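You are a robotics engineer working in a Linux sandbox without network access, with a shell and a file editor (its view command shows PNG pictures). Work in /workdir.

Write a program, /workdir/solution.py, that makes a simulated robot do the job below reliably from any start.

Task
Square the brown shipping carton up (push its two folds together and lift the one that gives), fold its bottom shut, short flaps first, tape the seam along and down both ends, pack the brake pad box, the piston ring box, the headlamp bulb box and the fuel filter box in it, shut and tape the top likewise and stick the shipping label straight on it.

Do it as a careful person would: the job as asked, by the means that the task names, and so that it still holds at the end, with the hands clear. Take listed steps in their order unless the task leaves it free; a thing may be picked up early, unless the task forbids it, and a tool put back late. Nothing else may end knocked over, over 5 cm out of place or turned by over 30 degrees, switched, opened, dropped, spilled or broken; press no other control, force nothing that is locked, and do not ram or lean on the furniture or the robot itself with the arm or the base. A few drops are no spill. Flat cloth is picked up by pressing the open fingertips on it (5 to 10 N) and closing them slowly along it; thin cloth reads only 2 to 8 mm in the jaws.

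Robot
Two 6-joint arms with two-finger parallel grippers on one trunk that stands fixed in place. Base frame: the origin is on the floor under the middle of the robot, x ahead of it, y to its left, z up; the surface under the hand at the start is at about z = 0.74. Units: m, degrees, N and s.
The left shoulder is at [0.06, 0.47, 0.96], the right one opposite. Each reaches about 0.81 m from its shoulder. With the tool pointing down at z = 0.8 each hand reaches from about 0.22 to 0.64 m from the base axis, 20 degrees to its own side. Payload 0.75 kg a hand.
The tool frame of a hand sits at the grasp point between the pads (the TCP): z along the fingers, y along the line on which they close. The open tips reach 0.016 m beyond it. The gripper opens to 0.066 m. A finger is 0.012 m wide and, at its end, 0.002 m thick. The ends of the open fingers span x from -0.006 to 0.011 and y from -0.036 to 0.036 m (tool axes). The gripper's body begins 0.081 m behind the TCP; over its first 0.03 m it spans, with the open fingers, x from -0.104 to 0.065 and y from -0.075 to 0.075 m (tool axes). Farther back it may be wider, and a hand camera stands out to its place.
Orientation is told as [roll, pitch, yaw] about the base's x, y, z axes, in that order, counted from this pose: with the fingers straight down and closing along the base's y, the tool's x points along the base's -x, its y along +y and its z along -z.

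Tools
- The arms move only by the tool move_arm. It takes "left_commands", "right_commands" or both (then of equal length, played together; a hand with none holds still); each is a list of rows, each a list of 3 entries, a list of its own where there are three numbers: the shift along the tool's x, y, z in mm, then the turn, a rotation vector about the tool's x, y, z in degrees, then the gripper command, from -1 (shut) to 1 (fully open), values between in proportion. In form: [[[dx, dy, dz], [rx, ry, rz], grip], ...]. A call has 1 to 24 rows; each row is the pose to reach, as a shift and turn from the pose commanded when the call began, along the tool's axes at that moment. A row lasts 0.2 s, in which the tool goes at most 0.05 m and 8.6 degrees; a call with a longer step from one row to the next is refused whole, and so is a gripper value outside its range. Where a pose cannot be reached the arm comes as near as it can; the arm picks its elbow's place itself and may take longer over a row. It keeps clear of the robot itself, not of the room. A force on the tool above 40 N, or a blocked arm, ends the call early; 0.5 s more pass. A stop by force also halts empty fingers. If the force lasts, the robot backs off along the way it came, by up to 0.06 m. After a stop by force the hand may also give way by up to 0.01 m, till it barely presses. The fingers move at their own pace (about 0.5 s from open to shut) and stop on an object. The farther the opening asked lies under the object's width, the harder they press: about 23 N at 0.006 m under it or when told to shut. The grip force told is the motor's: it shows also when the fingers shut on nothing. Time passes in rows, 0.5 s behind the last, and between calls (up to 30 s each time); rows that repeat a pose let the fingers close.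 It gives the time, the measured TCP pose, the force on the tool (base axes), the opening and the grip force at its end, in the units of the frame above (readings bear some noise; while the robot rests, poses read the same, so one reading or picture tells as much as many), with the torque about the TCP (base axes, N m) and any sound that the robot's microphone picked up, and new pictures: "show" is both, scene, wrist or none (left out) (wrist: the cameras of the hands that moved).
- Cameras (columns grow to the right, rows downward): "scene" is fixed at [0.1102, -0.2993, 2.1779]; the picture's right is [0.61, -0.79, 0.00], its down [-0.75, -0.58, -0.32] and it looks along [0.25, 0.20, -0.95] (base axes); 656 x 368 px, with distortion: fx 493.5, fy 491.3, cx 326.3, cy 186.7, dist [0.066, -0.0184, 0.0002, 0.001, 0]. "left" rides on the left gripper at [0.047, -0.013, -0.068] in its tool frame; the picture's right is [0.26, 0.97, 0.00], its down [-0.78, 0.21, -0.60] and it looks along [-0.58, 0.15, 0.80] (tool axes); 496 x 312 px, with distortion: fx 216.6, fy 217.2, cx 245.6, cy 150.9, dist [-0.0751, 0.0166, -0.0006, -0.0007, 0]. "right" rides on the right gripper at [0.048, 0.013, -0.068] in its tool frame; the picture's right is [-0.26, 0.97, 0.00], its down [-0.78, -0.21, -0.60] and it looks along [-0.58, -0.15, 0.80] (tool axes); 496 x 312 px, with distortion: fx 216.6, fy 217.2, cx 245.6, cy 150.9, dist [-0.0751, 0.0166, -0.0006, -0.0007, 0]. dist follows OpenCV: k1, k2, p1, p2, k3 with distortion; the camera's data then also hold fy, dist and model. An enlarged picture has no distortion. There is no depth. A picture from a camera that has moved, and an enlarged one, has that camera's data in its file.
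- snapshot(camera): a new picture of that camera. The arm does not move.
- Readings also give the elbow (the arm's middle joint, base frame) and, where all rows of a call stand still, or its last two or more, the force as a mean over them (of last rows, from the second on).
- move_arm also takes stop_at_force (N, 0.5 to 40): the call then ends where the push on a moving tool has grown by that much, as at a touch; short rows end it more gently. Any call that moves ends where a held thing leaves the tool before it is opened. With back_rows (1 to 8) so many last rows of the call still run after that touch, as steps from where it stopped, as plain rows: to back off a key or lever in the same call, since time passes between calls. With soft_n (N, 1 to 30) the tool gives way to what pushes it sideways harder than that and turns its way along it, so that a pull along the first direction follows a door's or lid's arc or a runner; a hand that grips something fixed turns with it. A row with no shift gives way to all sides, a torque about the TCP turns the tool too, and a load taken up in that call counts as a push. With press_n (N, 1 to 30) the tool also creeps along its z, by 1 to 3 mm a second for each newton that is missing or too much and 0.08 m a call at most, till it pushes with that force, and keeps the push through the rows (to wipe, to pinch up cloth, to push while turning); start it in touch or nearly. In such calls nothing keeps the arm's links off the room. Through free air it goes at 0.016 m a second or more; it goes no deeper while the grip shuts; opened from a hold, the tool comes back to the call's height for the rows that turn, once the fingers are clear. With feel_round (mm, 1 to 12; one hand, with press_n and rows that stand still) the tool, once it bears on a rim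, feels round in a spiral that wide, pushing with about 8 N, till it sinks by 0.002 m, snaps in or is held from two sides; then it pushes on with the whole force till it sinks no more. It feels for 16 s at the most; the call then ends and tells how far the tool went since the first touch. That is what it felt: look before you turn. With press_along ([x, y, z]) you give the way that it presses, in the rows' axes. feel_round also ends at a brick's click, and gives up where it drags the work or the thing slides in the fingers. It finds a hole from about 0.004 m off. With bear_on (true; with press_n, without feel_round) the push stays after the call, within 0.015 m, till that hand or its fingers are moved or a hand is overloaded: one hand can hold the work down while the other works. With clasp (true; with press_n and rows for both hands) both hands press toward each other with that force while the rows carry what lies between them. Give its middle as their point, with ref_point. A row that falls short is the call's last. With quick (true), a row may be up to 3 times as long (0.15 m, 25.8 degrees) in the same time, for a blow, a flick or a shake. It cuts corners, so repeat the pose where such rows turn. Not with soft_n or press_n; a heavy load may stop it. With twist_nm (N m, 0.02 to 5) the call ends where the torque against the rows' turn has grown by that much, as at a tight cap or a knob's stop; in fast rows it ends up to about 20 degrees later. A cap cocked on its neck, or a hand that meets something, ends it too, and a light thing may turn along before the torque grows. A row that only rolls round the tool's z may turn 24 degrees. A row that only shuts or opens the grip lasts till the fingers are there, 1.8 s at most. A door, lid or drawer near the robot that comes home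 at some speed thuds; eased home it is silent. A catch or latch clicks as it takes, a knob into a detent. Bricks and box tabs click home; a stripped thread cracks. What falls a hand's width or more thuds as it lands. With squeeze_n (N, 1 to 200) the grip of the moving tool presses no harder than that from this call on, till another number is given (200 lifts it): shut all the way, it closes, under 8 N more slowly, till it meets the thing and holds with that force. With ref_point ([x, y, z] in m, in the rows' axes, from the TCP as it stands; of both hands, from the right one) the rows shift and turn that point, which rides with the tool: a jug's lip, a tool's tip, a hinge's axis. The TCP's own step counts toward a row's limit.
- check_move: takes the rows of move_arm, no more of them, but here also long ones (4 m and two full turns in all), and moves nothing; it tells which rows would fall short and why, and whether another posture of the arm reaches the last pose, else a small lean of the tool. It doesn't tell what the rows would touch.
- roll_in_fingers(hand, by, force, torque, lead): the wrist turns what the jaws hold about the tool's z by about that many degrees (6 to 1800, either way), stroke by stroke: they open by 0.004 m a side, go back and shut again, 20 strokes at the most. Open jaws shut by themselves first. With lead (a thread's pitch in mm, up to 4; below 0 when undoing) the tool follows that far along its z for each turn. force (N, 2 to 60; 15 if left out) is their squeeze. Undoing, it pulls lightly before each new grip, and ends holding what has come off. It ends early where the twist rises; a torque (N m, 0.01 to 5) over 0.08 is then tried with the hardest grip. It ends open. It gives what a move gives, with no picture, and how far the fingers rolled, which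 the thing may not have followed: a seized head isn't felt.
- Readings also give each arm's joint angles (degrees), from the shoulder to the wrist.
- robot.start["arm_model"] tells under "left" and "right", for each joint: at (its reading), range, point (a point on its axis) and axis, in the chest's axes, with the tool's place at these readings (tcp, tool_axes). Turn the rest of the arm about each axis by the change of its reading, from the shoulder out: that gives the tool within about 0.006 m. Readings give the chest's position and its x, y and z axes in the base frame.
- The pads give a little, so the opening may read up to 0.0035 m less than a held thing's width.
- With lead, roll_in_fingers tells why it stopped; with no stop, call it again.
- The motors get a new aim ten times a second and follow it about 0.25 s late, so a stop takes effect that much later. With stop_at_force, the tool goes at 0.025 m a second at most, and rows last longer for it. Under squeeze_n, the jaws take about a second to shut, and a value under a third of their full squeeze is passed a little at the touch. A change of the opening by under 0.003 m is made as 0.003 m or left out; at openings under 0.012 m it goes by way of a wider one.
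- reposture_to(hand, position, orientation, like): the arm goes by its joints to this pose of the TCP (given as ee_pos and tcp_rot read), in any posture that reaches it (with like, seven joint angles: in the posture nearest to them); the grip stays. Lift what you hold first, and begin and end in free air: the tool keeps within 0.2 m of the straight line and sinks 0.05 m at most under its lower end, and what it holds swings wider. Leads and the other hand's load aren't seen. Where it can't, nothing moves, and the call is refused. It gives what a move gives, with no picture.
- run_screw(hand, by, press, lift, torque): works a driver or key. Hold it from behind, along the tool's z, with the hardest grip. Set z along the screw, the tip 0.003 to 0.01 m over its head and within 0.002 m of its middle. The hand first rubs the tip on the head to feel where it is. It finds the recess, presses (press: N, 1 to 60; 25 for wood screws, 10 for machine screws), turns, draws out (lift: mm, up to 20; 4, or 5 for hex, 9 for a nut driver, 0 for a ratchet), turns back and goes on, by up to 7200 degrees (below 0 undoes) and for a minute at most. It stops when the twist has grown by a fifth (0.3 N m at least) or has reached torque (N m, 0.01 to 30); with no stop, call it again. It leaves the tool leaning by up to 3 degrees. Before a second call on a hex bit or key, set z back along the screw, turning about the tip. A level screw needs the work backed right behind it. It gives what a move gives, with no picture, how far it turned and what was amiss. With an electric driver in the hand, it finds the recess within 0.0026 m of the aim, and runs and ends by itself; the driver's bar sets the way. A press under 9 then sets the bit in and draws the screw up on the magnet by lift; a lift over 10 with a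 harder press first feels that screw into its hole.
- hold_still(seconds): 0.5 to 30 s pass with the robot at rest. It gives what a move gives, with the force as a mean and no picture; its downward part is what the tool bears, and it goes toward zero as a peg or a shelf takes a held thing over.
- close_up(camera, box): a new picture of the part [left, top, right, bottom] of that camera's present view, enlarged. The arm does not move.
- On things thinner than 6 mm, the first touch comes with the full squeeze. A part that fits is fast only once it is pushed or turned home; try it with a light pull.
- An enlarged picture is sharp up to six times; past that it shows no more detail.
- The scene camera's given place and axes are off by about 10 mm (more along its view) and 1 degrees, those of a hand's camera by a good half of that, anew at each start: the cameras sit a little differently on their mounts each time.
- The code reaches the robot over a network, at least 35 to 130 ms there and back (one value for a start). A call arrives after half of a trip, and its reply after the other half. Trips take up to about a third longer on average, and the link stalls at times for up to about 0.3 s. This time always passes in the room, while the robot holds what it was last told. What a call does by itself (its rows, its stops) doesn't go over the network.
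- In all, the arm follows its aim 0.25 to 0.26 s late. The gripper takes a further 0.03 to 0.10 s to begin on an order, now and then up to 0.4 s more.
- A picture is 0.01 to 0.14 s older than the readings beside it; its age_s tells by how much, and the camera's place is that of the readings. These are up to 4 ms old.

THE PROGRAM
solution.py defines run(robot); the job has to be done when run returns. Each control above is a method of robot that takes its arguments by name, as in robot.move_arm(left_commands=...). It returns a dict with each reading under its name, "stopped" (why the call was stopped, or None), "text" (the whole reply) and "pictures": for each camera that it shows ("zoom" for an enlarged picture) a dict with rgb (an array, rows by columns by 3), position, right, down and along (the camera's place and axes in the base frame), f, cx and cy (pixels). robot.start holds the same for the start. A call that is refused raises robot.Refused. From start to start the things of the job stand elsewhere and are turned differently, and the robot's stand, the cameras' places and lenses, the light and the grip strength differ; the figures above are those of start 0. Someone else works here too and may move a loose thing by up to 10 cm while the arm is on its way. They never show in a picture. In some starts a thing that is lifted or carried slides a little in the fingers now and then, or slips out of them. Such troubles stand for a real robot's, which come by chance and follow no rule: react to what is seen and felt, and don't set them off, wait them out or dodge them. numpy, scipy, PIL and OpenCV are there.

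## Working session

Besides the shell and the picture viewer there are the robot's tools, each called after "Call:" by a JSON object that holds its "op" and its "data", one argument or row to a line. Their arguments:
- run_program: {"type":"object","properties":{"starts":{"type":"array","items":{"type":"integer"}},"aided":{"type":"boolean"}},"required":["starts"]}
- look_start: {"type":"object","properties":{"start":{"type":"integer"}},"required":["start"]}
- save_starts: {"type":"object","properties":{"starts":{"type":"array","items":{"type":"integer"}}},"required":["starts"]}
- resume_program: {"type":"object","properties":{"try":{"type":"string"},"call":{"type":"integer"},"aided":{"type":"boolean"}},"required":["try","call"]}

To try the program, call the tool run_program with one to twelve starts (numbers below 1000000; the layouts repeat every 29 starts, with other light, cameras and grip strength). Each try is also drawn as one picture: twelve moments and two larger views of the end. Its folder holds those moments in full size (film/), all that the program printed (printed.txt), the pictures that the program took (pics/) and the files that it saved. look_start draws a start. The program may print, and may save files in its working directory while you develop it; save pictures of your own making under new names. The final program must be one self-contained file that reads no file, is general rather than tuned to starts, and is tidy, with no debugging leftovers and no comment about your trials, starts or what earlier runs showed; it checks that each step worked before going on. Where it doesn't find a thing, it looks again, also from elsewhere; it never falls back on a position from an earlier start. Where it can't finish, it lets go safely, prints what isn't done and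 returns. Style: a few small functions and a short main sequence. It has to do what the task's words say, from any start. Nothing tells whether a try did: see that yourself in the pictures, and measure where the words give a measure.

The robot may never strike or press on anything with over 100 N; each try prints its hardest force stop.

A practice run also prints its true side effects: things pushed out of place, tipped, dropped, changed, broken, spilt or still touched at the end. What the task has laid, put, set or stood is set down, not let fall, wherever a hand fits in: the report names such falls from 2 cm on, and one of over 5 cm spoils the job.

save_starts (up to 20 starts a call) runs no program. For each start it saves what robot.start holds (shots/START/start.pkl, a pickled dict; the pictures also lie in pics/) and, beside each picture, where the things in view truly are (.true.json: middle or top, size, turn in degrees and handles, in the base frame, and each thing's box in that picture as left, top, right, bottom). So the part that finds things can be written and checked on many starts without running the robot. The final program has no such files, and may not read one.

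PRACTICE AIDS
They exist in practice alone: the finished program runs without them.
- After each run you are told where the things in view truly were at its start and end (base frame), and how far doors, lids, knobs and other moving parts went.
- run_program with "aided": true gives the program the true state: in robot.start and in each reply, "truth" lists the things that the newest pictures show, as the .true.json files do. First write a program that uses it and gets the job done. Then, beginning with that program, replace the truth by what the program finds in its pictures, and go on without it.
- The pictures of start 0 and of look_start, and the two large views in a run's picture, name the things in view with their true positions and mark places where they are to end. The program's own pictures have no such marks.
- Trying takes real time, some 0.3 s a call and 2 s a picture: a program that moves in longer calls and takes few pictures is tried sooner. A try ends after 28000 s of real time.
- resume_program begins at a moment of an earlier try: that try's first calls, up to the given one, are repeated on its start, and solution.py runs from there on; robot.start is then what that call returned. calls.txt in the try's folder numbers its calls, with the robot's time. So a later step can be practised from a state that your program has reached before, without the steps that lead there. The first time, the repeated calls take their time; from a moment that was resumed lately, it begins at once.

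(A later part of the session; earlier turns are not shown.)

Call:
{"op": "run_program", "data": {
  "starts": [1008,1009,1010,1011,1012,1013,1014,1015,1016,1017]
}}

```text
start 1008: the program ran to its end; ended at 990 s after 588 calls; force stops 0; side effects: none; picture: runs/183_start1008/film.png
truly, at the start (base frame, m): brake pad box middle [0.324, -0.377, 0.764], turned 86.0 degrees; brown shipping carton inside top [0.361, 0.194, 0.828], turned -95.0 degrees; piston ring box middle [0.424, -0.377, 0.76], turned 93.0 degrees; headlamp bulb box middle [0.324, -0.227, 0.769], turned 91.0 degrees; fuel filter box middle [0.424, -0.227, 0.768], turned 88.0 degrees; shipping label middle [0.518, 0.573, 0.824], turned -91.0 degrees; brown shipping carton front bottom flap middle [0.312, 0.198, 0.742], turned to 0.0 degrees (shut 90.0, open 0.0); brown shipping carton left bottom flap middle [0.319, 0.233, 0.749], turned to 0.0 degrees (shut 90.0, open 0.0); brown shipping carton back wall middle [0.39, 0.02, 0.752], turned to 178.0 degrees (shut 90.0, open 0.0); brown shipping carton back bottom flap middle [0.296, 0.029, 0.752], turned to 0.0 degrees (shut 90.0, open 0.0); brown shipping carton left wall middle [0.408, 0.225, 0.749], turned to 2.0 degrees (shut 90.0, open 0.0); spares board middle [0.374, -0.292, 0.75], turned 0.0 degrees; brown shipping carton back top flap middle [0.483, 0.012, 0.752], turned to 0.0 degrees (shut 90.0, open 0.0); brown shipping carton left top flap middle [0.498, 0.217, 0.749], turned to 0.0 degrees (shut 90.0, open 0.0); brown shipping carton front top flap middle [0.499, 0.181, 0.742], turned to 0.0 degrees (shut 90.0, open 0.0); red tape gun middle [0.455, 0.427, 0.778], turned -1.0 degrees
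truly, at the end (base frame, m): brown shipping carton middle [0.486, -0.009, 0.792], turned -131.0 degrees; brake pad box middle [0.45, 0.017, 0.762], turned -130.0 degrees; brown shipping carton inside top [0.421, 0.048, 0.748], turned -131.0 degrees; piston ring box middle [0.389, 0.073, 0.758], turned 48.0 degrees; headlamp bulb box middle [0.324, -0.227, 0.769], turned 91.0 degrees; fuel filter box middle [0.424, -0.227, 0.768], turned 88.0 degrees; shipping label middle [0.518, 0.573, 0.824], turned -91.0 degrees; brown shipping carton right top flap middle [0.339, -0.045, 0.882], turned to 1.2 degrees (shut 90.0, open 0.0); brown shipping carton back top flap middle [0.339, 0.112, 0.883], turned to -23.9 degrees (shut 90.0, open 0.0); spares board middle [0.374, -0.292, 0.75], turned 0.0 degrees; brown shipping carton front top flap middle [0.5, -0.021, 0.882], turned to -24.3 degrees (shut 90.0, open 0.0); brown shipping carton right wall middle [0.338, -0.046, 0.792], turned to 87.8 degrees (shut 90.0, open 0.0); brown shipping carton left top flap middle [0.499, 0.137, 0.882], turned to 0.0 degrees (shut 90.0, open 0.0); brown shipping carton back wall middle [0.352, 0.101, 0.793], turned to 92.2 degrees (shut 90.0, open 0.0); brown shipping carton right bottom flap middle [0.366, -0.012, 0.746], turned to 89.7 degrees (shut 90.0, open 0.0)
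truly, parts that move: brown shipping carton front bottom flap turns from 90 (shut) to 0 (open) degrees: 0 at the start, -42.6 to 90.4 on the way, 89.9 at the end; brown shipping carton left bottom flap turns from 90 (shut) to 0 (open) degrees: 0 at the start, 0 to 152.2 on the way, 89.7 at the end; brown shipping carton back wall turns from 90 (shut) to 0 (open) degrees: 178 at the start, 45 to 178 on the way, 92.2 at the end; brown shipping carton back bottom flap turns from 90 (shut) to 0 (open) degrees: 0 at the start, -47.7 to 90.4 on the way, 90 at the end; brown shipping carton left wall turns from 90 (shut) to 0 (open) degrees: 2 at the start, 2 to 135 on the way, 87.8 at the end; brown shipping carton back top flap turns from 90 (shut) to 0 (open) degrees: 0 at the start, -46 to 1.3 on the way, -23.9 at the end; brown shipping carton left top flap turns from 90 (shut) to 0 (open) degrees: 0 at the start, 0 to 0 on the way, 0 at the end; brown shipping carton front top flap turns from 90 (shut) to 0 (open) degrees: 0 at the start, -46.7 to 4.7 on the way, -24.3 at the end
Stopped: the headlamp bulb box was not found. Not done: pack the four boxes, fold the short top flaps, shut and tape the top, stick the label on

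start 1009: the program ran to its end; ended at 1442 s after 792 calls; force stops 2, the hardest at 47 N; side effects: none; picture: runs/183_start1009/film.png
truly, at the start (base frame, m): brown shipping carton middle [0.371, 0.154, 0.742], turned -69.0 degrees; brake pad box middle [0.351, -0.218, 0.764], turned -3.0 degrees; brown shipping carton inside top [0.329, 0.138, 0.828], turned -69.0 degrees; piston ring box middle [0.352, -0.318, 0.76], turned 4.0 degrees; headlamp bulb box middle [0.501, -0.215, 0.769], turned 2.0 degrees; fuel filter box middle [0.502, -0.315, 0.768], turned -1.0 degrees; shipping label middle [0.493, 0.557, 0.824], turned -90.0 degrees; brown shipping carton left wall middle [0.359, 0.187, 0.749], turned to 2.0 degrees (shut 90.0, open 0.0); brown shipping carton left top flap middle [0.443, 0.218, 0.749], turned to 0.0 degrees (shut 90.0, open 0.0); brown shipping carton front top flap middle [0.459, 0.187, 0.742], turned to 0.0 degrees (shut 90.0, open 0.0); brown shipping carton left bottom flap middle [0.275, 0.155, 0.749], turned to 0.0 degrees (shut 90.0, open 0.0); brown shipping carton front bottom flap middle [0.283, 0.12, 0.742], turned to 0.0 degrees (shut 90.0, open 0.0); brown shipping carton back wall middle [0.431, -0.005, 0.752], turned to 178.0 degrees (shut 90.0, open 0.0); brown shipping carton back top flap middle [0.519, 0.028, 0.752], turned to 0.0 degrees (shut 90.0, open 0.0); brown shipping carton back bottom flap middle [0.344, -0.038, 0.752], turned to 0.0 degrees (shut 90.0, open 0.0); red tape gun middle [0.433, 0.41, 0.778], turned 0.0 degrees
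truly, at the end (base frame, m): brown shipping carton middle [0.431, 0.22, 0.876], turned -129.0 degrees; brake pad box middle [0.351, -0.218, 0.764], turned -3.0 degrees; brown shipping carton inside top [0.498, 0.165, 0.921], turned -129.0 degrees; piston ring box middle [0.352, -0.318, 0.76], turned 4.0 degrees; headlamp bulb box middle [0.501, -0.215, 0.769], turned 2.0 degrees; fuel filter box middle [0.502, -0.315, 0.768], turned -1.0 degrees; shipping label middle [0.494, 0.557, 0.824], turned -89.0 degrees; brown shipping carton right bottom flap middle [0.448, 0.101, 0.923], turned to 89.8 degrees (shut 90.0, open 0.0); brown shipping carton back bottom flap middle [0.528, 0.133, 0.927], turned to 90.0 degrees (shut 90.0, open 0.0); brown shipping carton front bottom flap middle [0.465, 0.193, 0.928], turned to 89.2 degrees (shut 90.0, open 0.0); brown shipping carton left bottom flap middle [0.545, 0.224, 0.923], turned to 89.9 degrees (shut 90.0, open 0.0); brown shipping carton left wall middle [0.574, 0.257, 0.876], turned to 87.8 degrees (shut 90.0, open 0.0); brown shipping carton right top flap middle [0.419, 0.068, 0.787], turned to -0.0 degrees (shut 90.0, open 0.0); carton leaflet middle [0.734, 0.116, 0.873], turned -88.0 degrees; brown shipping carton front top flap middle [0.431, 0.22, 0.783], turned to 0.4 degrees (shut 90.0, open 0.0)
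truly, parts that move: brown shipping carton left wall turns from 90 (shut) to 0 (open) degrees: 2 at the start, 2 to 135 on the way, 87.8 at the end; brown shipping carton left top flap turns from 90 (shut) to 0 (open) degrees: 0 at the start, 0 to 0.7 on the way, 0.7 at the end; brown shipping carton front top flap turns from 90 (shut) to 0 (open) degrees: 0 at the start, -0.1 to 3.2 on the way, 0.4 at the end; brown shipping carton left bottom flap turns from 90 (shut) to 0 (open) degrees: 0 at the start, 0 to 152.1 on the way, 89.9 at the end; brown shipping carton front bottom flap turns from 90 (shut) to 0 (open) degrees: 0 at the start, -45.4 to 90.3 on the way, 89.2 at the end; brown shipping carton back wall turns from 90 (shut) to 0 (open) degrees: 178 at the start, 45 to 178 on the way, 92.2 at the end; brown shipping carton back top flap turns from 90 (shut) to 0 (open) degrees: 0 at the start, -2.1 to 1.7 on the way, 1.1 at the end; brown shipping carton back bottom flap turns from 90 (shut) to 0 (open) degrees: 0 at the start, -40.6 to 90.3 on the way, 90 at the end
Trouble in trying to square the carton up: the folds did not give
Trouble in trying to square the carton up: the folds did not give
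Trouble in trying to square the carton up: the folds did not give
Trouble in trying to square the carton up: stopped in row 6 (right hand): the arm was blocked (hand on something outside); the commanded pose is now the measured one
Trouble in trying to take the tape gun: stopped in row 6 (left hand): the held thing left the tool; the commanded pose is now the measured one
Trouble in trying to shut and tape the carton: the tape did not take
Trouble in trying to take the tape gun: stopped in row 8 (left hand): the held thing left the tool; the commanded pose is now the measured one
Trouble in trying to take the tape gun: stopped in row 3 (left hand): the held thing left the tool; the commanded pose is now the measured one
Trouble in trying to shut and tape the carton: the tape did not take
Trouble in trying to take the tape gun: the fingers missed it
Trouble in trying to shut and tape the carton: it found no way there; nothing moved
Stopped: stopped (left hand): the held thing left the tool; the commanded pose is now the measured one. Not done: shut and tape the bottom, tip it over, stand it top up, spread the long top flaps, pack the four boxes, fold the short top flaps, shut and tape the top, stick the label on

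start 1010: the program ran to its end; ended at 1812 s after 1152 calls; force stops 0; side effects: none; picture: runs/183_start1010/film.png
truly, at the start (base frame, m): brake pad box middle [0.67, -0.547, 0.764], turned 174.0 degrees; brown shipping carton inside top [0.375, 0.025, 0.828], turned -90.0 degrees; piston ring box middle [0.672, -0.447, 0.76], turned -179.0 degrees; headlamp bulb box middle [0.52, -0.543, 0.769], turned 179.0 degrees; fuel filter box middle [0.522, -0.443, 0.768], turned 176.0 degrees; shipping label middle [0.505, 0.422, 0.824], turned -90.0 degrees; brown shipping carton left bottom flap middle [0.33, 0.06, 0.749], turned to 0.0 degrees (shut 90.0, open 0.0); brown shipping carton left wall middle [0.42, 0.06, 0.749], turned to 2.0 degrees (shut 90.0, open 0.0); brown shipping carton front bottom flap middle [0.326, 0.025, 0.742], turned to 0.0 degrees (shut 90.0, open 0.0); spares board middle [0.586, -0.495, 0.75], turned 88.0 degrees; brown shipping carton left top flap middle [0.51, 0.06, 0.749], turned to 0.0 degrees (shut 90.0, open 0.0); brown shipping carton front top flap middle [0.514, 0.025, 0.742], turned to 0.0 degrees (shut 90.0, open 0.0); brown shipping carton right wall middle [0.42, -0.18, 0.745], turned to 2.0 degrees (shut 90.0, open 0.0); brown shipping carton right top flap middle [0.51, -0.18, 0.745], turned to -0.0 degrees (shut 90.0, open 0.0); red tape gun middle [0.444, 0.275, 0.778], turned 0.0 degrees; brown shipping carton back bottom flap middle [0.326, -0.145, 0.752], turned to 0.0 degrees (shut 90.0, open 0.0)
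truly, at the end (base frame, m): brown shipping carton middle [0.433, -0.046, 0.792], turned -137.0 degrees; shipping label middle [0.35, 0.045, 0.845], turned 133.0 degrees; brown shipping carton left top flap middle [0.431, 0.068, 0.839], turned to 90.0 degrees (shut 90.0, open 0.0); brown shipping carton front top flap middle [0.404, -0.014, 0.843], turned to 90.2 degrees (shut 90.0, open 0.0); brown shipping carton back top flap middle [0.34, 0.046, 0.843], turned to 90.1 degrees (shut 90.0, open 0.0); carton leaflet middle [0.77, -0.07, 0.873], turned -90.0 degrees; brown shipping carton left wall middle [0.462, 0.098, 0.792], turned to 87.8 degrees (shut 90.0, open 0.0); brown shipping carton back wall middle [0.311, 0.077, 0.792], turned to 92.2 degrees (shut 90.0, open 0.0); brown shipping carton right top flap middle [0.313, -0.036, 0.839], turned to 90.1 degrees (shut 90.0, open 0.0); red tape gun middle [0.451, 0.28, 0.778], turned -2.0 degrees; brown shipping carton right wall middle [0.282, -0.067, 0.792], turned to 87.8 degrees (shut 90.0, open 0.0); tape board middle [0.445, 0.34, 0.75], turned -90.0 degrees; brown shipping carton right bottom flap middle [0.313, -0.036, 0.745], turned to 89.7 degrees (shut 90.0, open 0.0); label feeder middle [0.531, 0.422, 0.786], turned -90.0 degrees; spares board middle [0.586, -0.495, 0.75], turned 88.0 degrees
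truly, parts that move: brown shipping carton left bottom flap turns from 90 (shut) to 0 (open) degrees: 0 at the start, 0 to 151.6 on the way, 89.7 at the end; brown shipping carton left wall turns from 90 (shut) to 0 (open) degrees: 2 at the start, 2 to 135 on the way, 87.8 at the end; brown shipping carton front bottom flap turns from 90 (shut) to 0 (open) degrees: 0 at the start, -46.3 to 90.3 on the way, 90 at the end; brown shipping carton left top flap turns from 90 (shut) to 0 (open) degrees: 0 at the start, 0 to 150.7 on the way, 90 at the end; brown shipping carton front top flap turns from 90 (shut) to 0 (open) degrees: 0 at the start, -45.3 to 90.3 on the way, 90.2 at the end; brown shipping carton right wall turns from 90 (shut) to 0 (open) degrees: 2 at the start, 2 to 135 on the way, 87.8 at the end; brown shipping carton right top flap turns from 90 (shut) to 0 (open) degrees: -0 at the start, -6.5 to 151 on the way, 90.1 at the end; brown shipping carton back bottom flap turns from 90 (shut) to 0 (open) degrees: 0 at the start, -44 to 90.3 on the way, 90 at the end
Trouble in trying to pack the piston ring box: the piston ring box was not found
The carton is packed, taped and labelled.

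start 1011: the program ran to its end; ended at 1854 s after 1154 calls; force stops 1, the hardest at 40 N; side effects: none; picture: runs/183_start1011/film.png
truly, at the start (base frame, m): brake pad box middle [0.453, -0.348, 0.764], turned -9.0 degrees; brown shipping carton inside top [0.433, 0.005, 0.828], turned -97.0 degrees; piston ring box middle [0.445, -0.448, 0.76], turned -2.0 degrees; headlamp bulb box middle [0.603, -0.36, 0.769], turned -4.0 degrees; fuel filter box middle [0.595, -0.46, 0.768], turned -7.0 degrees; shipping label middle [0.594, 0.409, 0.824], turned -88.0 degrees; brown shipping carton left bottom flap middle [0.392, 0.045, 0.749], turned to 0.0 degrees (shut 90.0, open 0.0); brown shipping carton front bottom flap middle [0.384, 0.011, 0.742], turned to 0.0 degrees (shut 90.0, open 0.0); brown shipping carton back bottom flap middle [0.363, -0.158, 0.752], turned to 0.0 degrees (shut 90.0, open 0.0); brown shipping carton left wall middle [0.481, 0.034, 0.749], turned to 2.0 degrees (shut 90.0, open 0.0); brown shipping carton back wall middle [0.457, -0.169, 0.752], turned to 178.0 degrees (shut 90.0, open 0.0); brown shipping carton back top flap middle [0.55, -0.18, 0.752], turned to 0.0 degrees (shut 90.0, open 0.0); brown shipping carton left top flap middle [0.57, 0.024, 0.749], turned to 0.0 degrees (shut 90.0, open 0.0); red tape gun middle [0.538, 0.26, 0.778], turned 2.0 degrees; brown shipping carton front top flap middle [0.57, -0.012, 0.742], turned to 0.0 degrees (shut 90.0, open 0.0); spares board middle [0.534, -0.405, 0.75], turned -95.0 degrees
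truly, at the end (base frame, m): brown shipping carton middle [0.534, -0.035, 0.792], turned -135.0 degrees; shipping label middle [0.449, 0.05, 0.848], turned 137.0 degrees; brown shipping carton left top flap middle [0.526, 0.078, 0.839], turned to 90.1 degrees (shut 90.0, open 0.0); brown shipping carton back top flap middle [0.437, 0.052, 0.845], turned to 88.0 degrees (shut 90.0, open 0.0); brown shipping carton left wall middle [0.555, 0.11, 0.792], turned to 87.8 degrees (shut 90.0, open 0.0); brown shipping carton front top flap middle [0.503, -0.005, 0.843], turned to 90.2 degrees (shut 90.0, open 0.0); brown shipping carton back wall middle [0.406, 0.082, 0.792], turned to 92.2 degrees (shut 90.0, open 0.0); red tape gun middle [0.547, 0.261, 0.778], turned -3.0 degrees; brown shipping carton right top flap middle [0.413, -0.032, 0.839], turned to 90.0 degrees (shut 90.0, open 0.0); tape board middle [0.538, 0.326, 0.75], turned -88.0 degrees; label feeder middle [0.621, 0.41, 0.786], turned -88.0 degrees; brown shipping carton right wall middle [0.384, -0.063, 0.792], turned to 87.8 degrees (shut 90.0, open 0.0)
truly, parts that move: brown shipping carton left bottom flap turns from 90 (shut) to 0 (open) degrees: 0 at the start, 0 to 151.5 on the way, 89.7 at the end; brown shipping carton front bottom flap turns from 90 (shut) to 0 (open) degrees: 0 at the start, -41.8 to 90.3 on the way, 90 at the end; brown shipping carton back bottom flap turns from 90 (shut) to 0 (open) degrees: 0 at the start, -43.4 to 90.3 on the way, 90 at the end; brown shipping carton left wall turns from 90 (shut) to 0 (open) degrees: 2 at the start, 2 to 135 on the way, 87.8 at the end; brown shipping carton back wall turns from 90 (shut) to 0 (open) degrees: 178 at the start,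 45 to 178 on the way, 92.2 at the end; brown shipping carton back top flap turns from 90 (shut) to 0 (open) degrees: 0 at the start, -43.7 to 90.3 on the way, 88 at the end; brown shipping carton left top flap turns from 90 (shut) to 0 (open) degrees: 0 at the start, -0.6 to 151.3 on the way, 90.1 at the end; brown shipping carton front top flap turns from 90 (shut) to 0 (open) degrees: 0 at the start, -45.1 to 90.3 on the way, 90.2 at the end
Trouble in trying to take the tape gun: the fingers missed it
The carton is packed, taped and labelled.

start 1012: the program ran to its end; ended at 2041 s after 1270 calls; force stops 4, the hardest at 45 N; side effects: none; picture: runs/183_start1012/film.png
truly, at the start (base frame, m): brake pad box middle [0.357, -0.495, 0.764], turned 25.0 degrees; brown shipping carton inside top [0.388, -0.053, 0.828], turned -71.0 degrees; piston ring box middle [0.406, -0.582, 0.76], turned 32.0 degrees; headlamp bulb box middle [0.488, -0.422, 0.769], turned 30.0 degrees; fuel filter box middle [0.537, -0.509, 0.768], turned 27.0 degrees; shipping label middle [0.492, 0.415, 0.824], turned -85.0 degrees; brown shipping carton left bottom flap middle [0.334, -0.034, 0.749], turned to 0.0 degrees (shut 90.0, open 0.0); brown shipping carton left wall middle [0.419, -0.005, 0.749], turned to 2.0 degrees (shut 90.0, open 0.0); brown shipping carton front bottom flap middle [0.342, -0.068, 0.742], turned to 0.0 degrees (shut 90.0, open 0.0); brown shipping carton left top flap middle [0.504, 0.024, 0.749], turned to 0.0 degrees (shut 90.0, open 0.0); brown shipping carton front top flap middle [0.519, -0.008, 0.742], turned to 0.0 degrees (shut 90.0, open 0.0); brown shipping carton back bottom flap middle [0.396, -0.229, 0.752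], turned to 0.0 degrees (shut 90.0, open 0.0); brown shipping carton back wall middle [0.485, -0.199, 0.752], turned to 178.0 degrees (shut 90.0, open 0.0); spares board middle [0.456, -0.497, 0.75], turned -61.0 degrees; red tape gun middle [0.444, 0.263, 0.778], turned 5.0 degrees; brown shipping carton back top flap middle [0.574, -0.169, 0.752], turned to 0.0 degrees (shut 90.0, open 0.0)
truly, at the end (base frame, m): brown shipping carton middle [0.423, -0.062, 0.792], turned -141.0 degrees; shipping label middle [0.345, 0.034, 0.846], turned 129.0 degrees; brown shipping carton left top flap middle [0.427, 0.052, 0.839], turned to 90.5 degrees (shut 90.0, open 0.0); brown shipping carton back top flap middle [0.335, 0.035, 0.843], turned to 89.6 degrees (shut 90.0, open 0.0); brown shipping carton front top flap middle [0.395, -0.029, 0.843], turned to 90.2 degrees (shut 90.0, open 0.0); brown shipping carton left wall middle [0.46, 0.08, 0.792], turned to 87.9 degrees (shut 90.0, open 0.0); brown shipping carton back wall middle [0.308, 0.068, 0.792], turned to 92.1 degrees (shut 90.0, open 0.0); brown shipping carton right top flap middle [0.303, -0.045, 0.839], turned to 90.1 degrees (shut 90.0, open 0.0); red tape gun middle [0.449, 0.263, 0.778], turned 5.0 degrees; tape board middle [0.44, 0.328, 0.75], turned -85.0 degrees; brown shipping carton right wall middle [0.271, -0.074, 0.792], turned to 87.9 degrees (shut 90.0, open 0.0); label feeder middle [0.518, 0.417, 0.786], turned -85.0 degrees; carton leaflet middle [0.769, -0.048, 0.873], turned -95.0 degrees
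truly, parts that move: brown shipping carton left bottom flap turns from 90 (shut) to 0 (open) degrees: 0 at the start, 0 to 152.4 on the way, 89.7 at the end; brown shipping carton left wall turns from 90 (shut) to 0 (open) degrees: 2 at the start, 2 to 135 on the way, 87.9 at the end; brown shipping carton front bottom flap turns from 90 (shut) to 0 (open) degrees: 0 at the start, -45 to 90.3 on the way, 90 at the end; brown shipping carton left top flap turns from 90 (shut) to 0 (open) degrees: 0 at the start, 0 to 151.8 on the way, 90.5 at the end; brown shipping carton front top flap turns from 90 (shut) to 0 (open) degrees: 0 at the start, -46.1 to 90.3 on the way, 90.2 at the end; brown shipping carton back bottom flap turns from 90 (shut) to 0 (open) degrees: 0 at the start, -44.3 to 90.4 on the way, 90 at the end; brown shipping carton back wall turns from 90 (shut) to 0 (open) degrees: 178 at the start, 45 to 178 on the way, 92.1 at the end; brown shipping carton back top flap turns from 90 (shut) to 0 (open) degrees: 0 at the start, -46 to 90.3 on the way, 89.6 at the end
Trouble in trying to square the carton up: stopped in row 1 (right hand): the arm was blocked (hand on something outside); the commanded pose is now the measured one
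Trouble in trying to square the carton up: stopped in row 2 (right hand): the arm was blocked (hand on something outside); the commanded pose is now the measured one
Trouble in trying to square the carton up: stopped in row 2 (right hand): the arm was blocked (hand on something outside); the commanded pose is now the measured one
Trouble in trying to square the carton up: stopped in row 1 (right hand): the arm was blocked (hand on something outside); the commanded pose is now the measured one
Trouble in trying to pack the fuel filter box: stopped in row 8 (right hand): the held thing left the tool; the commanded pose is now the measured one
The carton is packed, taped and labelled.

start 1013: the program ran to its end; ended at 1575 s after 940 calls; force stops 0; side effects: none; picture: runs/183_start1013/film.png
truly, at the start (base frame, m): brake pad box middle [0.511, -0.202, 0.764], turned -38.0 degrees; brown shipping carton inside top [0.438, 0.194, 0.828], turned -90.0 degrees; piston ring box middle [0.455, -0.285, 0.76], turned -31.0 degrees; headlamp bulb box middle [0.635, -0.287, 0.769], turned -33.0 degrees; fuel filter box middle [0.578, -0.37, 0.768], turned -36.0 degrees; shipping label middle [0.605, 0.572, 0.824], turned -90.0 degrees; brown shipping carton front bottom flap middle [0.388, 0.195, 0.742], turned to 0.0 degrees (shut 90.0, open 0.0); brown shipping carton left bottom flap middle [0.392, 0.23, 0.749], turned to 0.0 degrees (shut 90.0, open 0.0); brown shipping carton back bottom flap middle [0.387, 0.025, 0.752], turned to 0.0 degrees (shut 90.0, open 0.0); orange work t-shirt middle [0.582, -0.693, 0.788], its own corners (two of the hem, then the upper outer ends) [[0.582, -0.564, 0.754], [0.607, -0.701, 0.746], [0.46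, -0.59, 0.745], [0.647, -0.614, 0.745]], the middle of its top edge [0.553, -0.822, 0.749], 13% lying open; brown shipping carton left wall middle [0.482, 0.229, 0.749], turned to 2.0 degrees (shut 90.0, open 0.0); laundry basket middle [0.565, -0.695, 0.782], turned -90.0 degrees; brown shipping carton back wall middle [0.481, 0.024, 0.752], turned to 178.0 degrees (shut 90.0, open 0.0); brown shipping carton left top flap middle [0.572, 0.229, 0.749], turned to 0.0 degrees (shut 90.0, open 0.0); brown shipping carton front top flap middle [0.576, 0.194, 0.742], turned to 0.0 degrees (shut 90.0, open 0.0); brown shipping carton back top flap middle [0.575, 0.024, 0.752], turned to 0.0 degrees (shut 90.0, open 0.0)
truly, at the end (base frame, m): brown shipping carton middle [0.5, -0.008, 0.792], turned -129.0 degrees; shipping label middle [0.405, 0.071, 0.845], turned 140.0 degrees; brown shipping carton left top flap middle [0.482, 0.105, 0.839], turned to 90.4 degrees (shut 90.0, open 0.0); brown shipping carton front top flap middle [0.467, 0.02, 0.843], turned to 90.2 degrees (shut 90.0, open 0.0); brown shipping carton back top flap middle [0.395, 0.07, 0.843], turned to 90.1 degrees (shut 90.0, open 0.0); spares board middle [0.553, -0.292, 0.75], turned -124.0 degrees; brown shipping carton left wall middle [0.508, 0.139, 0.792], turned to 87.8 degrees (shut 90.0, open 0.0); brown shipping carton right top flap middle [0.38, -0.015, 0.838], turned to 90.9 degrees (shut 90.0, open 0.0); brown shipping carton back wall middle [0.362, 0.098, 0.792], turned to 92.2 degrees (shut 90.0, open 0.0); brown shipping carton right wall middle [0.353, -0.049, 0.792], turned to 87.8 degrees (shut 90.0, open 0.0); red tape gun middle [0.547, 0.426, 0.778], turned 1.0 degrees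; carton leaflet middle [0.838, 0.161, 0.873], turned -88.0 degrees
truly, parts that move: brown shipping carton front bottom flap turns from 90 (shut) to 0 (open) degrees: 0 at the start, -47 to 90.3 on the way, 90 at the end; brown shipping carton left bottom flap turns from 90 (shut) to 0 (open) degrees: 0 at the start, 0 to 152 on the way, 89.7 at the end; brown shipping carton back bottom flap turns from 90 (shut) to 0 (open) degrees: 0 at the start, -43.7 to 90.3 on the way, 90 at the end; brown shipping carton left wall turns from 90 (shut) to 0 (open) degrees: 2 at the start, 2 to 135 on the way, 87.8 at the end; brown shipping carton back wall turns from 90 (shut) to 0 (open) degrees: 178 at the start, 45 to 178 on the way, 92.2 at the end; brown shipping carton left top flap turns from 90 (shut) to 0 (open) degrees: 0 at the start, 0 to 151.3 on the way, 90.4 at the end; brown shipping carton front top flap turns from 90 (shut) to 0 (open) degrees: 0 at the start, -42.6 to 90.3 on the way, 90.2 at the end; brown shipping carton back top flap turns from 90 (shut) to 0 (open) degrees: 0 at the start, -46 to 90.3 on the way, 90.1 at the end
The carton is packed, taped and labelled.

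start 1014: the program ran to its end; ended at 1667 s after 980 calls; force stops 2, the hardest at 46 N; side effects: none; picture: runs/183_start1014/film.png
truly, at the start (base frame, m): brake pad box middle [0.443, -0.271, 0.764], turned 13.0 degrees; brown shipping carton inside top [0.452, 0.163, 0.828], turned -98.0 degrees; piston ring box middle [0.472, -0.367, 0.76], turned 20.0 degrees; headlamp bulb box middle [0.587, -0.227, 0.769], turned 18.0 degrees; fuel filter box middle [0.616, -0.323, 0.768], turned 15.0 degrees; shipping label middle [0.605, 0.556, 0.824], turned -95.0 degrees; brown shipping carton back bottom flap middle [0.378, 0.003, 0.752], turned to 0.0 degrees (shut 90.0, open 0.0); brown shipping carton front bottom flap middle [0.403, 0.171, 0.742], turned to 0.0 degrees (shut 90.0, open 0.0); brown shipping carton left bottom flap middle [0.412, 0.205, 0.749], turned to 0.0 degrees (shut 90.0, open 0.0); brown shipping carton back wall middle [0.471, -0.011, 0.752], turned to 178.0 degrees (shut 90.0, open 0.0); brown shipping carton left wall middle [0.501, 0.192, 0.749], turned to 2.0 degrees (shut 90.0, open 0.0); brown shipping carton back top flap middle [0.564, -0.025, 0.752], turned to 0.0 degrees (shut 90.0, open 0.0); spares board middle [0.539, -0.294, 0.75], turned -73.0 degrees; brown shipping carton left top flap middle [0.59, 0.178, 0.749], turned to 0.0 degrees (shut 90.0, open 0.0); brown shipping carton front top flap middle [0.589, 0.143, 0.742], turned to 0.0 degrees (shut 90.0, open 0.0); red tape gun middle [0.532, 0.415, 0.778], turned -5.0 degrees
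truly, at the end (base frame, m): brown shipping carton middle [0.351, 0.123, 0.876], turned -129.0 degrees; brake pad box middle [0.443, -0.271, 0.764], turned 13.0 degrees; brown shipping carton inside top [0.419, 0.069, 0.921], turned -129.0 degrees; piston ring box middle [0.472, -0.367, 0.76], turned 20.0 degrees; headlamp bulb box middle [0.587, -0.227, 0.769], turned 18.0 degrees; fuel filter box middle [0.616, -0.323, 0.768], turned 15.0 degrees; shipping label middle [0.605, 0.556, 0.824], turned -95.0 degrees; brown shipping carton right bottom flap middle [0.369, 0.004, 0.923], turned to 90.6 degrees (shut 90.0, open 0.0); brown shipping carton left bottom flap middle [0.465, 0.129, 0.923], turned to 90.4 degrees (shut 90.0, open 0.0); brown shipping carton right wall middle [0.341, -0.028, 0.876], turned to 87.8 degrees (shut 90.0, open 0.0); brown shipping carton left wall middle [0.494, 0.161, 0.876], turned to 87.8 degrees (shut 90.0, open 0.0); brown shipping carton back bottom flap middle [0.449, 0.037, 0.927], turned to 90.3 degrees (shut 90.0, open 0.0); brown shipping carton front bottom flap middle [0.385, 0.096, 0.928], turned to 89.0 degrees (shut 90.0, open 0.0); brown shipping carton back wall middle [0.483, 0.01, 0.876], turned to 92.2 degrees (shut 90.0, open 0.0); brown shipping carton left top flap middle [0.494, 0.161, 0.787], turned to 0.0 degrees (shut 90.0, open 0.0); brown shipping carton right top flap middle [0.341, -0.028, 0.787], turned to 0.0 degrees (shut 90.0, open 0.0)
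truly, parts that move: brown shipping carton back bottom flap turns from 90 (shut) to 0 (open) degrees: 0 at the start, -44.5 to 90.3 on the way, 90.3 at the end; brown shipping carton front bottom flap turns from 90 (shut) to 0 (open) degrees: 0 at the start, -46.2 to 90.3 on the way, 89 at the end; brown shipping carton left bottom flap turns from 90 (shut) to 0 (open) degrees: 0 at the start, 0 to 152.7 on the way, 90.4 at the end; brown shipping carton back wall turns from 90 (shut) to 0 (open) degrees: 178 at the start, 45 to 178 on the way, 92.2 at the end; brown shipping carton left wall turns from 90 (shut) to 0 (open) degrees: 2 at the start, 2 to 135 on the way, 87.8 at the end; brown shipping carton back top flap turns from 90 (shut) to 0 (open) degrees: 0 at the start, -2.2 to 2.5 on the way, 0.9 at the end; brown shipping carton left top flap turns from 90 (shut) to 0 (open) degrees: 0 at the start, 0 to 0.1 on the way, 0 at the end; brown shipping carton front top flap turns from 90 (shut) to 0 (open) degrees: 0 at the start, -0.1 to 4.5 on the way, 2 at the end
Trouble in trying to square the carton up: a fingertip slipped off its fold
Trouble in trying to square the carton up: a fingertip slipped off its fold
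Trouble in trying to square the carton up: a fingertip slipped off its fold
Trouble in trying to square the carton up: a fingertip slipped off its fold
Trouble in trying to shut and tape the carton: the tape did not take
Trouble in trying to hold the long flaps shut: a long flap is not down
Stopped: could not shut and tape the carton. Not done: shut and tape the bottom, tip it over, stand it top up, spread the long top flaps, pack the four boxes, fold the short top flaps, shut and tape the top, stick the label on

start 1015: the program ran to its end; ended at 1602 s after 971 calls; force stops 0; side effects: none; picture: runs/183_start1015/film.png
truly, at the start (base frame, m): brake pad box middle [0.385, -0.308, 0.764], turned -11.0 degrees; brown shipping carton inside top [0.425, 0.125, 0.828], turned -90.0 degrees; piston ring box middle [0.372, -0.407, 0.76], turned -4.0 degrees; headlamp bulb box middle [0.534, -0.327, 0.769], turned -6.0 degrees; fuel filter box middle [0.521, -0.426, 0.768], turned -9.0 degrees; shipping label middle [0.555, 0.522, 0.824], turned -90.0 degrees; brown shipping carton front bottom flap middle [0.376, 0.125, 0.742], turned to 0.0 degrees (shut 90.0, open 0.0); brown shipping carton left bottom flap middle [0.38, 0.16, 0.749], turned to 0.0 degrees (shut 90.0, open 0.0); brown shipping carton back bottom flap middle [0.376, -0.045, 0.752], turned to 0.0 degrees (shut 90.0, open 0.0); brown shipping carton left wall middle [0.47, 0.16, 0.749], turned to 2.0 degrees (shut 90.0, open 0.0); brown shipping carton back wall middle [0.47, -0.045, 0.752], turned to 178.0 degrees (shut 90.0, open 0.0); brown shipping carton left top flap middle [0.56, 0.16, 0.749], turned to 0.0 degrees (shut 90.0, open 0.0); brown shipping carton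 front top flap middle [0.564, 0.125, 0.742], turned to 0.0 degrees (shut 90.0, open 0.0); brown shipping carton back top flap middle [0.564, -0.045, 0.752], turned to 0.0 degrees (shut 90.0, open 0.0)
truly, at the end (base frame, m): brown shipping carton middle [0.446, -0.043, 0.792], turned -137.0 degrees; shipping label middle [0.36, 0.048, 0.846], turned 132.0 degrees; brown shipping carton left top flap middle [0.444, 0.071, 0.839], turned to 90.8 degrees (shut 90.0, open 0.0); brown shipping carton back top flap middle [0.353, 0.049, 0.843], turned to 90.0 degrees (shut 90.0, open 0.0); brown shipping carton front top flap middle [0.416, -0.011, 0.843], turned to 90.2 degrees (shut 90.0, open 0.0); brown shipping carton left wall middle [0.474, 0.101, 0.792], turned to 87.9 degrees (shut 90.0, open 0.0); brown shipping carton back wall middle [0.324, 0.08, 0.792], turned to 92.1 degrees (shut 90.0, open 0.0); brown shipping carton right top flap middle [0.326, -0.034, 0.838], turned to 91.0 degrees (shut 90.0, open 0.0); brown shipping carton back bottom flap middle [0.353, 0.049, 0.742], turned to 90.0 degrees (shut 90.0, open 0.0); red tape gun middle [0.508, 0.372, 0.778], turned 0.0 degrees; brown shipping carton right wall middle [0.295, -0.064, 0.792], turned to 87.9 degrees (shut 90.0, open 0.0); tape board middle [0.495, 0.44, 0.75], turned -90.0 degrees
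truly, parts that move: brown shipping carton front bottom flap turns from 90 (shut) to 0 (open) degrees: 0 at the start, -42.3 to 90.3 on the way, 90 at the end; brown shipping carton left bottom flap turns from 90 (shut) to 0 (open) degrees: 0 at the start, 0 to 152.1 on the way, 89.7 at the end; brown shipping carton back bottom flap turns from 90 (shut) to 0 (open) degrees: 0 at the start, -45 to 90.3 on the way, 90 at the end; brown shipping carton left wall turns from 90 (shut) to 0 (open) degrees: 2 at the start, 2 to 135 on the way, 87.9 at the end; brown shipping carton back wall turns from 90 (shut) to 0 (open) degrees: 178 at the start, 45 to 178 on the way, 92.1 at the end; brown shipping carton left top flap turns from 90 (shut) to 0 (open) degrees: 0 at the start, 0 to 151.8 on the way, 90.8 at the end; brown shipping carton front top flap turns from 90 (shut) to 0 (open) degrees: 0 at the start, -44.1 to 90.3 on the way, 90.2 at the end; brown shipping carton back top flap turns from 90 (shut) to 0 (open) degrees: 0 at the start, -43.7 to 90.4 on the way, 90 at the end
The carton is packed, taped and labelled.

start 1016: the program ran to its end; ended at 1578 s after 972 calls; force stops 0; side effects: none; picture: runs/183_start1016/film.png
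truly, at the start (base frame, m): brake pad box middle [0.54, -0.304, 0.764], turned -94.0 degrees; brown shipping carton inside top [0.365, 0.11, 0.828], turned -99.0 degrees; piston ring box middle [0.44, -0.305, 0.76], turned -87.0 degrees; headlamp bulb box middle [0.541, -0.454, 0.769], turned -89.0 degrees; fuel filter box middle [0.441, -0.455, 0.768], turned -92.0 degrees; shipping label middle [0.498, 0.51, 0.824], turned -89.0 degrees; brown shipping carton left wall middle [0.414, 0.138, 0.749], turned to 2.0 degrees (shut 90.0, open 0.0); brown shipping carton left bottom flap middle [0.325, 0.152, 0.749], turned to 0.0 degrees (shut 90.0, open 0.0); brown shipping carton front bottom flap middle [0.316, 0.118, 0.742], turned to 0.0 degrees (shut 90.0, open 0.0); brown shipping carton left top flap middle [0.503, 0.125, 0.749], turned to 0.0 degrees (shut 90.0, open 0.0); brown shipping carton front top flap middle [0.502, 0.09, 0.742], turned to 0.0 degrees (shut 90.0, open 0.0); brown shipping carton back wall middle [0.383, -0.064, 0.752], turned to 178.0 degrees (shut 90.0, open 0.0); brown shipping carton back bottom flap middle [0.291, -0.05, 0.752], turned to 0.0 degrees (shut 90.0, open 0.0); brown shipping carton back top flap middle [0.476, -0.078, 0.752], turned to 0.0 degrees (shut 90.0, open 0.0); brown shipping carton right wall middle [0.378, -0.099, 0.745], turned to 2.0 degrees (shut 90.0, open 0.0); brown shipping carton right top flap middle [0.467, -0.113, 0.745], turned to -0.0 degrees (shut 90.0, open 0.0)
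truly, at the end (base frame, m): brown shipping carton middle [0.439, -0.049, 0.792], turned -136.0 degrees; shipping label middle [0.355, 0.043, 0.846], turned 133.0 degrees; brown shipping carton front top flap middle [0.409, -0.017, 0.843], turned to 90.2 degrees (shut 90.0, open 0.0); brown shipping carton left top flap middle [0.435, 0.066, 0.839], turned to 90.3 degrees (shut 90.0, open 0.0); brown shipping carton back top flap middle [0.345, 0.042, 0.843], turned to 90.2 degrees (shut 90.0, open 0.0); brown shipping carton right top flap middle [0.319, -0.041, 0.839], turned to 90.6 degrees (shut 90.0, open 0.0); brown shipping carton left wall middle [0.465, 0.097, 0.792], turned to 88.2 degrees (shut 90.0, open 0.0); brown shipping carton right wall middle [0.289, -0.071, 0.792], turned to 88.2 degrees (shut 90.0, open 0.0); brown shipping carton back wall middle [0.315, 0.074, 0.792], turned to 91.8 degrees (shut 90.0, open 0.0); carton leaflet middle [0.795, 0.061, 0.873], turned -100.0 degrees; spares board middle [0.491, -0.39, 0.75], turned -180.0 degrees
truly, parts that move: brown shipping carton left wall turns from 90 (shut) to 0 (open) degrees: 2 at the start, 2 to 135 on the way, 88.2 at the end; brown shipping carton left bottom flap turns from 90 (shut) to 0 (open) degrees: 0 at the start, 0 to 151.8 on the way, 89.7 at the end; brown shipping carton front bottom flap turns from 90 (shut) to 0 (open) degrees: 0 at the start, -44.5 to 90.3 on the way, 90 at the end; brown shipping carton left top flap turns from 90 (shut) to 0 (open) degrees: 0 at the start, 0 to 151.6 on the way, 90.3 at the end; brown shipping carton front top flap turns from 90 (shut) to 0 (open) degrees: 0 at the start, -45.7 to 90.3 on the way, 90.2 at the end; brown shipping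 carton back wall turns from 90 (shut) to 0 (open) degrees: 178 at the start, 45 to 178 on the way, 91.8 at the end; brown shipping carton back bottom flap turns from 90 (shut) to 0 (open) degrees: 0 at the start, -44.9 to 90.3 on the way, 90 at the end; brown shipping carton back top flap turns from 90 (shut) to 0 (open) degrees: 0 at the start, -44.7 to 90.3 on the way, 90.2 at the end
Trouble in trying to square the carton up: a fingertip slipped off its fold
The carton is packed, taped and labelled.

start 1017: the program ran to its end; ended at 1758 s after 1111 calls; force stops 0; side effects: none; picture: runs/183_start1017/film.png
truly, at the start (base frame, m): brake pad box middle [0.516, -0.458, 0.764], turned 172.0 degrees; brown shipping carton inside top [0.402, 0.001, 0.828], turned -95.0 degrees; piston ring box middle [0.524, -0.358, 0.76], turned 179.0 degrees; headlamp bulb box middle [0.366, -0.446, 0.769], turned 177.0 degrees; fuel filter box middle [0.374, -0.347, 0.768], turned 174.0 degrees; shipping label middle [0.496, 0.459, 0.824], turned -93.0 degrees; brown shipping carton left bottom flap middle [0.36, 0.04, 0.749], turned to 0.0 degrees (shut 90.0, open 0.0); brown shipping carton front bottom flap middle [0.353, 0.005, 0.742], turned to 0.0 degrees (shut 90.0, open 0.0); brown shipping carton left wall middle [0.449, 0.032, 0.749], turned to 2.0 degrees (shut 90.0, open 0.0); brown shipping carton left top flap middle [0.539, 0.025, 0.749], turned to 0.0 degrees (shut 90.0, open 0.0); brown shipping carton front top flap middle [0.54, -0.01, 0.742], turned to 0.0 degrees (shut 90.0, open 0.0); brown shipping carton back bottom flap middle [0.339, -0.164, 0.752], turned to 0.0 degrees (shut 90.0, open 0.0); brown shipping carton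 back wall middle [0.432, -0.172, 0.752], turned to 178.0 degrees (shut 90.0, open 0.0); red tape gun middle [0.427, 0.316, 0.778], turned -3.0 degrees; brown shipping carton back top flap middle [0.526, -0.18, 0.752], turned to 0.0 degrees (shut 90.0, open 0.0); spares board middle [0.435, -0.401, 0.75], turned 86.0 degrees
truly, at the end (base frame, m): brown shipping carton middle [0.442, -0.041, 0.792], turned -136.0 degrees; shipping label middle [0.356, 0.046, 0.847], turned 134.0 degrees; brown shipping carton left top flap middle [0.438, 0.072, 0.839], turned to 90.3 degrees (shut 90.0, open 0.0); brown shipping carton back top flap middle [0.348, 0.049, 0.844], turned to 88.6 degrees (shut 90.0, open 0.0); brown shipping carton front top flap middle [0.412, -0.01, 0.843], turned to 90.2 degrees (shut 90.0, open 0.0); brown shipping carton left wall middle [0.468, 0.104, 0.792], turned to 87.8 degrees (shut 90.0, open 0.0); brown shipping carton back wall middle [0.318, 0.08, 0.792], turned to 92.2 degrees (shut 90.0, open 0.0); brown shipping carton right top flap middle [0.322, -0.034, 0.839], turned to 90.1 degrees (shut 90.0, open 0.0); red tape gun middle [0.433, 0.313, 0.778], turned -1.0 degrees; brown shipping carton right wall middle [0.292, -0.065, 0.792], turned to 87.8 degrees (shut 90.0, open 0.0); tape board middle [0.432, 0.38, 0.75], turned -93.0 degrees; label feeder middle [0.522, 0.458, 0.786], turned -93.0 degrees; carton leaflet middle [0.755, 0.095, 0.873], turned -88.0 degrees
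truly, parts that move: brown shipping carton left bottom flap turns from 90 (shut) to 0 (open) degrees: 0 at the start, 0 to 152.1 on the way, 89.7 at the end; brown shipping carton front bottom flap turns from 90 (shut) to 0 (open) degrees: 0 at the start, -43.3 to 90.3 on the way, 90 at the end; brown shipping carton left wall turns from 90 (shut) to 0 (open) degrees: 2 at the start, 2 to 135 on the way, 87.8 at the end; brown shipping carton left top flap turns from 90 (shut) to 0 (open) degrees: 0 at the start, 0 to 152 on the way, 90.3 at the end; brown shipping carton front top flap turns from 90 (shut) to 0 (open) degrees: 0 at the start, -44.9 to 90.3 on the way, 90.2 at the end; brown shipping carton back bottom flap turns from 90 (shut) to 0 (open) degrees: 0 at the start, -43 to 90.3 on the way, 90 at the end; brown shipping carton back wall turns from 90 (shut) to 0 (open) degrees: 178 at the start, 45 to 178 on the way, 92.2 at the end; brown shipping carton back top flap turns from 90 (shut) to 0 (open) degrees: 0 at the start, -43.1 to 90.3 on the way, 88.6 at the end
The carton is packed, taped and labelled.
```

```bash
cd /workdir; sed -n 768,875p src/job.py; ls runs/183_start1008/pics | grep png | tail -12; tail -25 runs/183_start1008/calls.txt
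```

```text
    return job.carton.frame @ pose(vec(0, across, FLOOR + up + GOODS[name][2] / 2), turn(Z, az))


def placing(job, name):
    """The hand's pose at a box's berth, leant off the flaps and toward the shoulder, and its hold on the box."""
    box = berth(job, name)
    across = at(inv(job.carton.frame), box[:3, 3])[1]
    top = (GOODS[name][2] / 2 - 0.017) * Z
    if name == FILTER:
        hold = pose(top, lean(0, 0))
        return within_reach(RIGHT, box @ pose(0 * Z, turn(Z, 180)) @ hold), hold
    hold = pose(top, lean(0, 15))
    return within_reach(RIGHT, box @ pose(abs(across) / 6 * Z, turn(X, 350 * across)) @ hold), hold


def over_flaps(frame):
    return shifted(frame, (TABLE + 0.255 - frame[2, 3]) * Z)


def pick(job, name, destination, hold):
    def effort(box):
        grip = shifted(box @ hold, 0.03 * Z)
        return 20 * apart(grip, within_reach(RIGHT, grip))[1] + norm(postures(RIGHT, grip)[0] - postures(RIGHT, destination)[0])

    def look():
        seen = first_found(name, 2.5, [job.sight.wrist(RIGHT).box(name, box[2, 3] - GOODS[name][2] / 2)])
        job.goods[name] = pose(seen[:3, 3], box[:3, :3] @ turn(Z, wrapped(azimuth(seen[:3, 0]) - azimuth(box[:3, 0]), 180)))
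        return job.goods[name] @ hold

    arms, box = job.arms, min((job.goods[name] @ pose(0 * Z, turn(Z, az)) for az in (0, 180)), key=effort)
    arms.grip({RIGHT: OPEN}, 1)
    arms.travel(RIGHT, shifted(box @ hold, 0.09 * Z), box @ hold)
    grasp(arms, RIGHT, box @ hold, look, 0.04)
    arms.grip({RIGHT: SHUT}, 5)
    check_hold(arms, RIGHT, GOODS[name][1])
    arms.move({RIGHT: [shifted(arms.goal(RIGHT), 0.06 * Z), over_flaps(arms.goal(RIGHT))]})


def lower_into(job, frame, short):
    """Comes down into the carton, to a little short of a pose, and gives the way out."""
    above = shifted(over_flaps(frame), 0.012 * heading(job.carton.az))
    job.arms.travel(RIGHT, above, frame)
    job.arms.reach({RIGHT: [blend(above, frame, 0.7), shifted(frame, short * Z)]}, 0.1)
    return [shifted(frame, 0.03 * Z), above]


def part_boxes(job):
    """Opens the fingers between the two flat boxes, which slides them to the walls."""
    arms, frame = job.arms, job.carton.frame @ pose((FLOOR + 0.008) * Z, lean(0, 15))
    arms.grip({RIGHT: SHUT}, 1)
    way_out = lower_into(job, frame, 0.03)
    arms.reach({RIGHT: frame}, 0.05)
    for width in (0.02, 0.032, 0.043, 0.02):
        arms.grip({RIGHT: opened(width)}, 1)
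    arms.move({RIGHT: way_out})
    job.look()


def put_in(job, name):
    if name == BULB:
        part_boxes(job)
    pick(job, name, *placing(job, name))
    with suppress(Trouble):
        job.confirm()
    arms, frame = job.arms, placing(job, name)[0]
    way_out = lower_into(job, frame, 0.015)
    arms.move({RIGHT: shifted(frame, -0.003 * Z)}, 0.04)
    arms.grip({RIGHT: opened(GOODS[name][1] + 0.014)})
    arms.move({RIGHT: way_out})
    job.goods[name] = berth(job, name)


def inside(job, frame):
    return box_distance(frame[:3, 3], job.carton.level, vec(0.11, 0.08, 1)) < 0


def look_at_box(job, name, place, az, distance):
    floor = BOARD if box_distance(place[:3, 3], *job.board) < 0 else TABLE
    if inside(job, place):
        floor, distance = berth(job, name)[2, 3] - GOODS[name][2] / 2, 0.21
    target = vec(*place[:2, 3], floor + 0.02)
    return job.peer(RIGHT, target, lean(azimuth(target - SHOULDER[RIGHT]) + az, 0), distance).box(name, floor)


def box_sightings(job, name):
    """Looks for a box where it should be, where less proof will do, then on the board, in the carton and between them."""
    board, carton = job.board[0], job.carton.level
    for az in (-20, 30):
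        if name in job.goods:
            box, merit = look_at_box(job, name, job.goods[name], az, 0.13)
            yield box, merit * (2 if merit and apart(box, job.goods[name])[0] < 0.025 else 1)
        for place in (board, carton, pose((board + carton)[:3, 3] / 2)):
            hint, merit = look_at_box(job, name, place, az, 0.24)
            if merit > 1.5 and hint[1, 3] < job.carton.y + 0.13:
                yield look_at_box(job, name, hint, az, 0.13)


def packed(job, name):
    job.look()
    job.goods[name] = first_found(name, 4, box_sightings(job, name))
    return inside(job, job.goods[name])


def pack(job):
    for name in GOODS:
        job.until(lambda: packed(job, name), lambda: put_in(job, name), f'pack the {name}', tries=4)


590_zoom.png
599_zoom.png
604_right.png
606_zoom.png
610_right.png
614_right.png
618_right.png
622_right.png
626_right.png
630_right.png
634_right.png
638_right.png
564 959.0 s move_arm
565 960.0 s move_arm
566 960.0 s snapshot
567 960.8 s move_arm
568 963.6 s move_arm
569 964.6 s move_arm
570 964.7 s snapshot
571 966.2 s move_arm
572 967.6 s move_arm
573 968.6 s move_arm
574 968.8 s snapshot
575 970.4 s move_arm
576 975.0 s move_arm
577 976.0 s move_arm
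578 976.0 s snapshot
579 976.8 s move_arm
580 979.4 s move_arm
581 980.4 s move_arm
582 980.5 s snapshot
583 981.9 s move_arm
584 983.7 s move_arm
585 984.7 s move_arm
586 984.8 s snapshot
587 986.8 s move_arm
588 990.1 s move_arm
```

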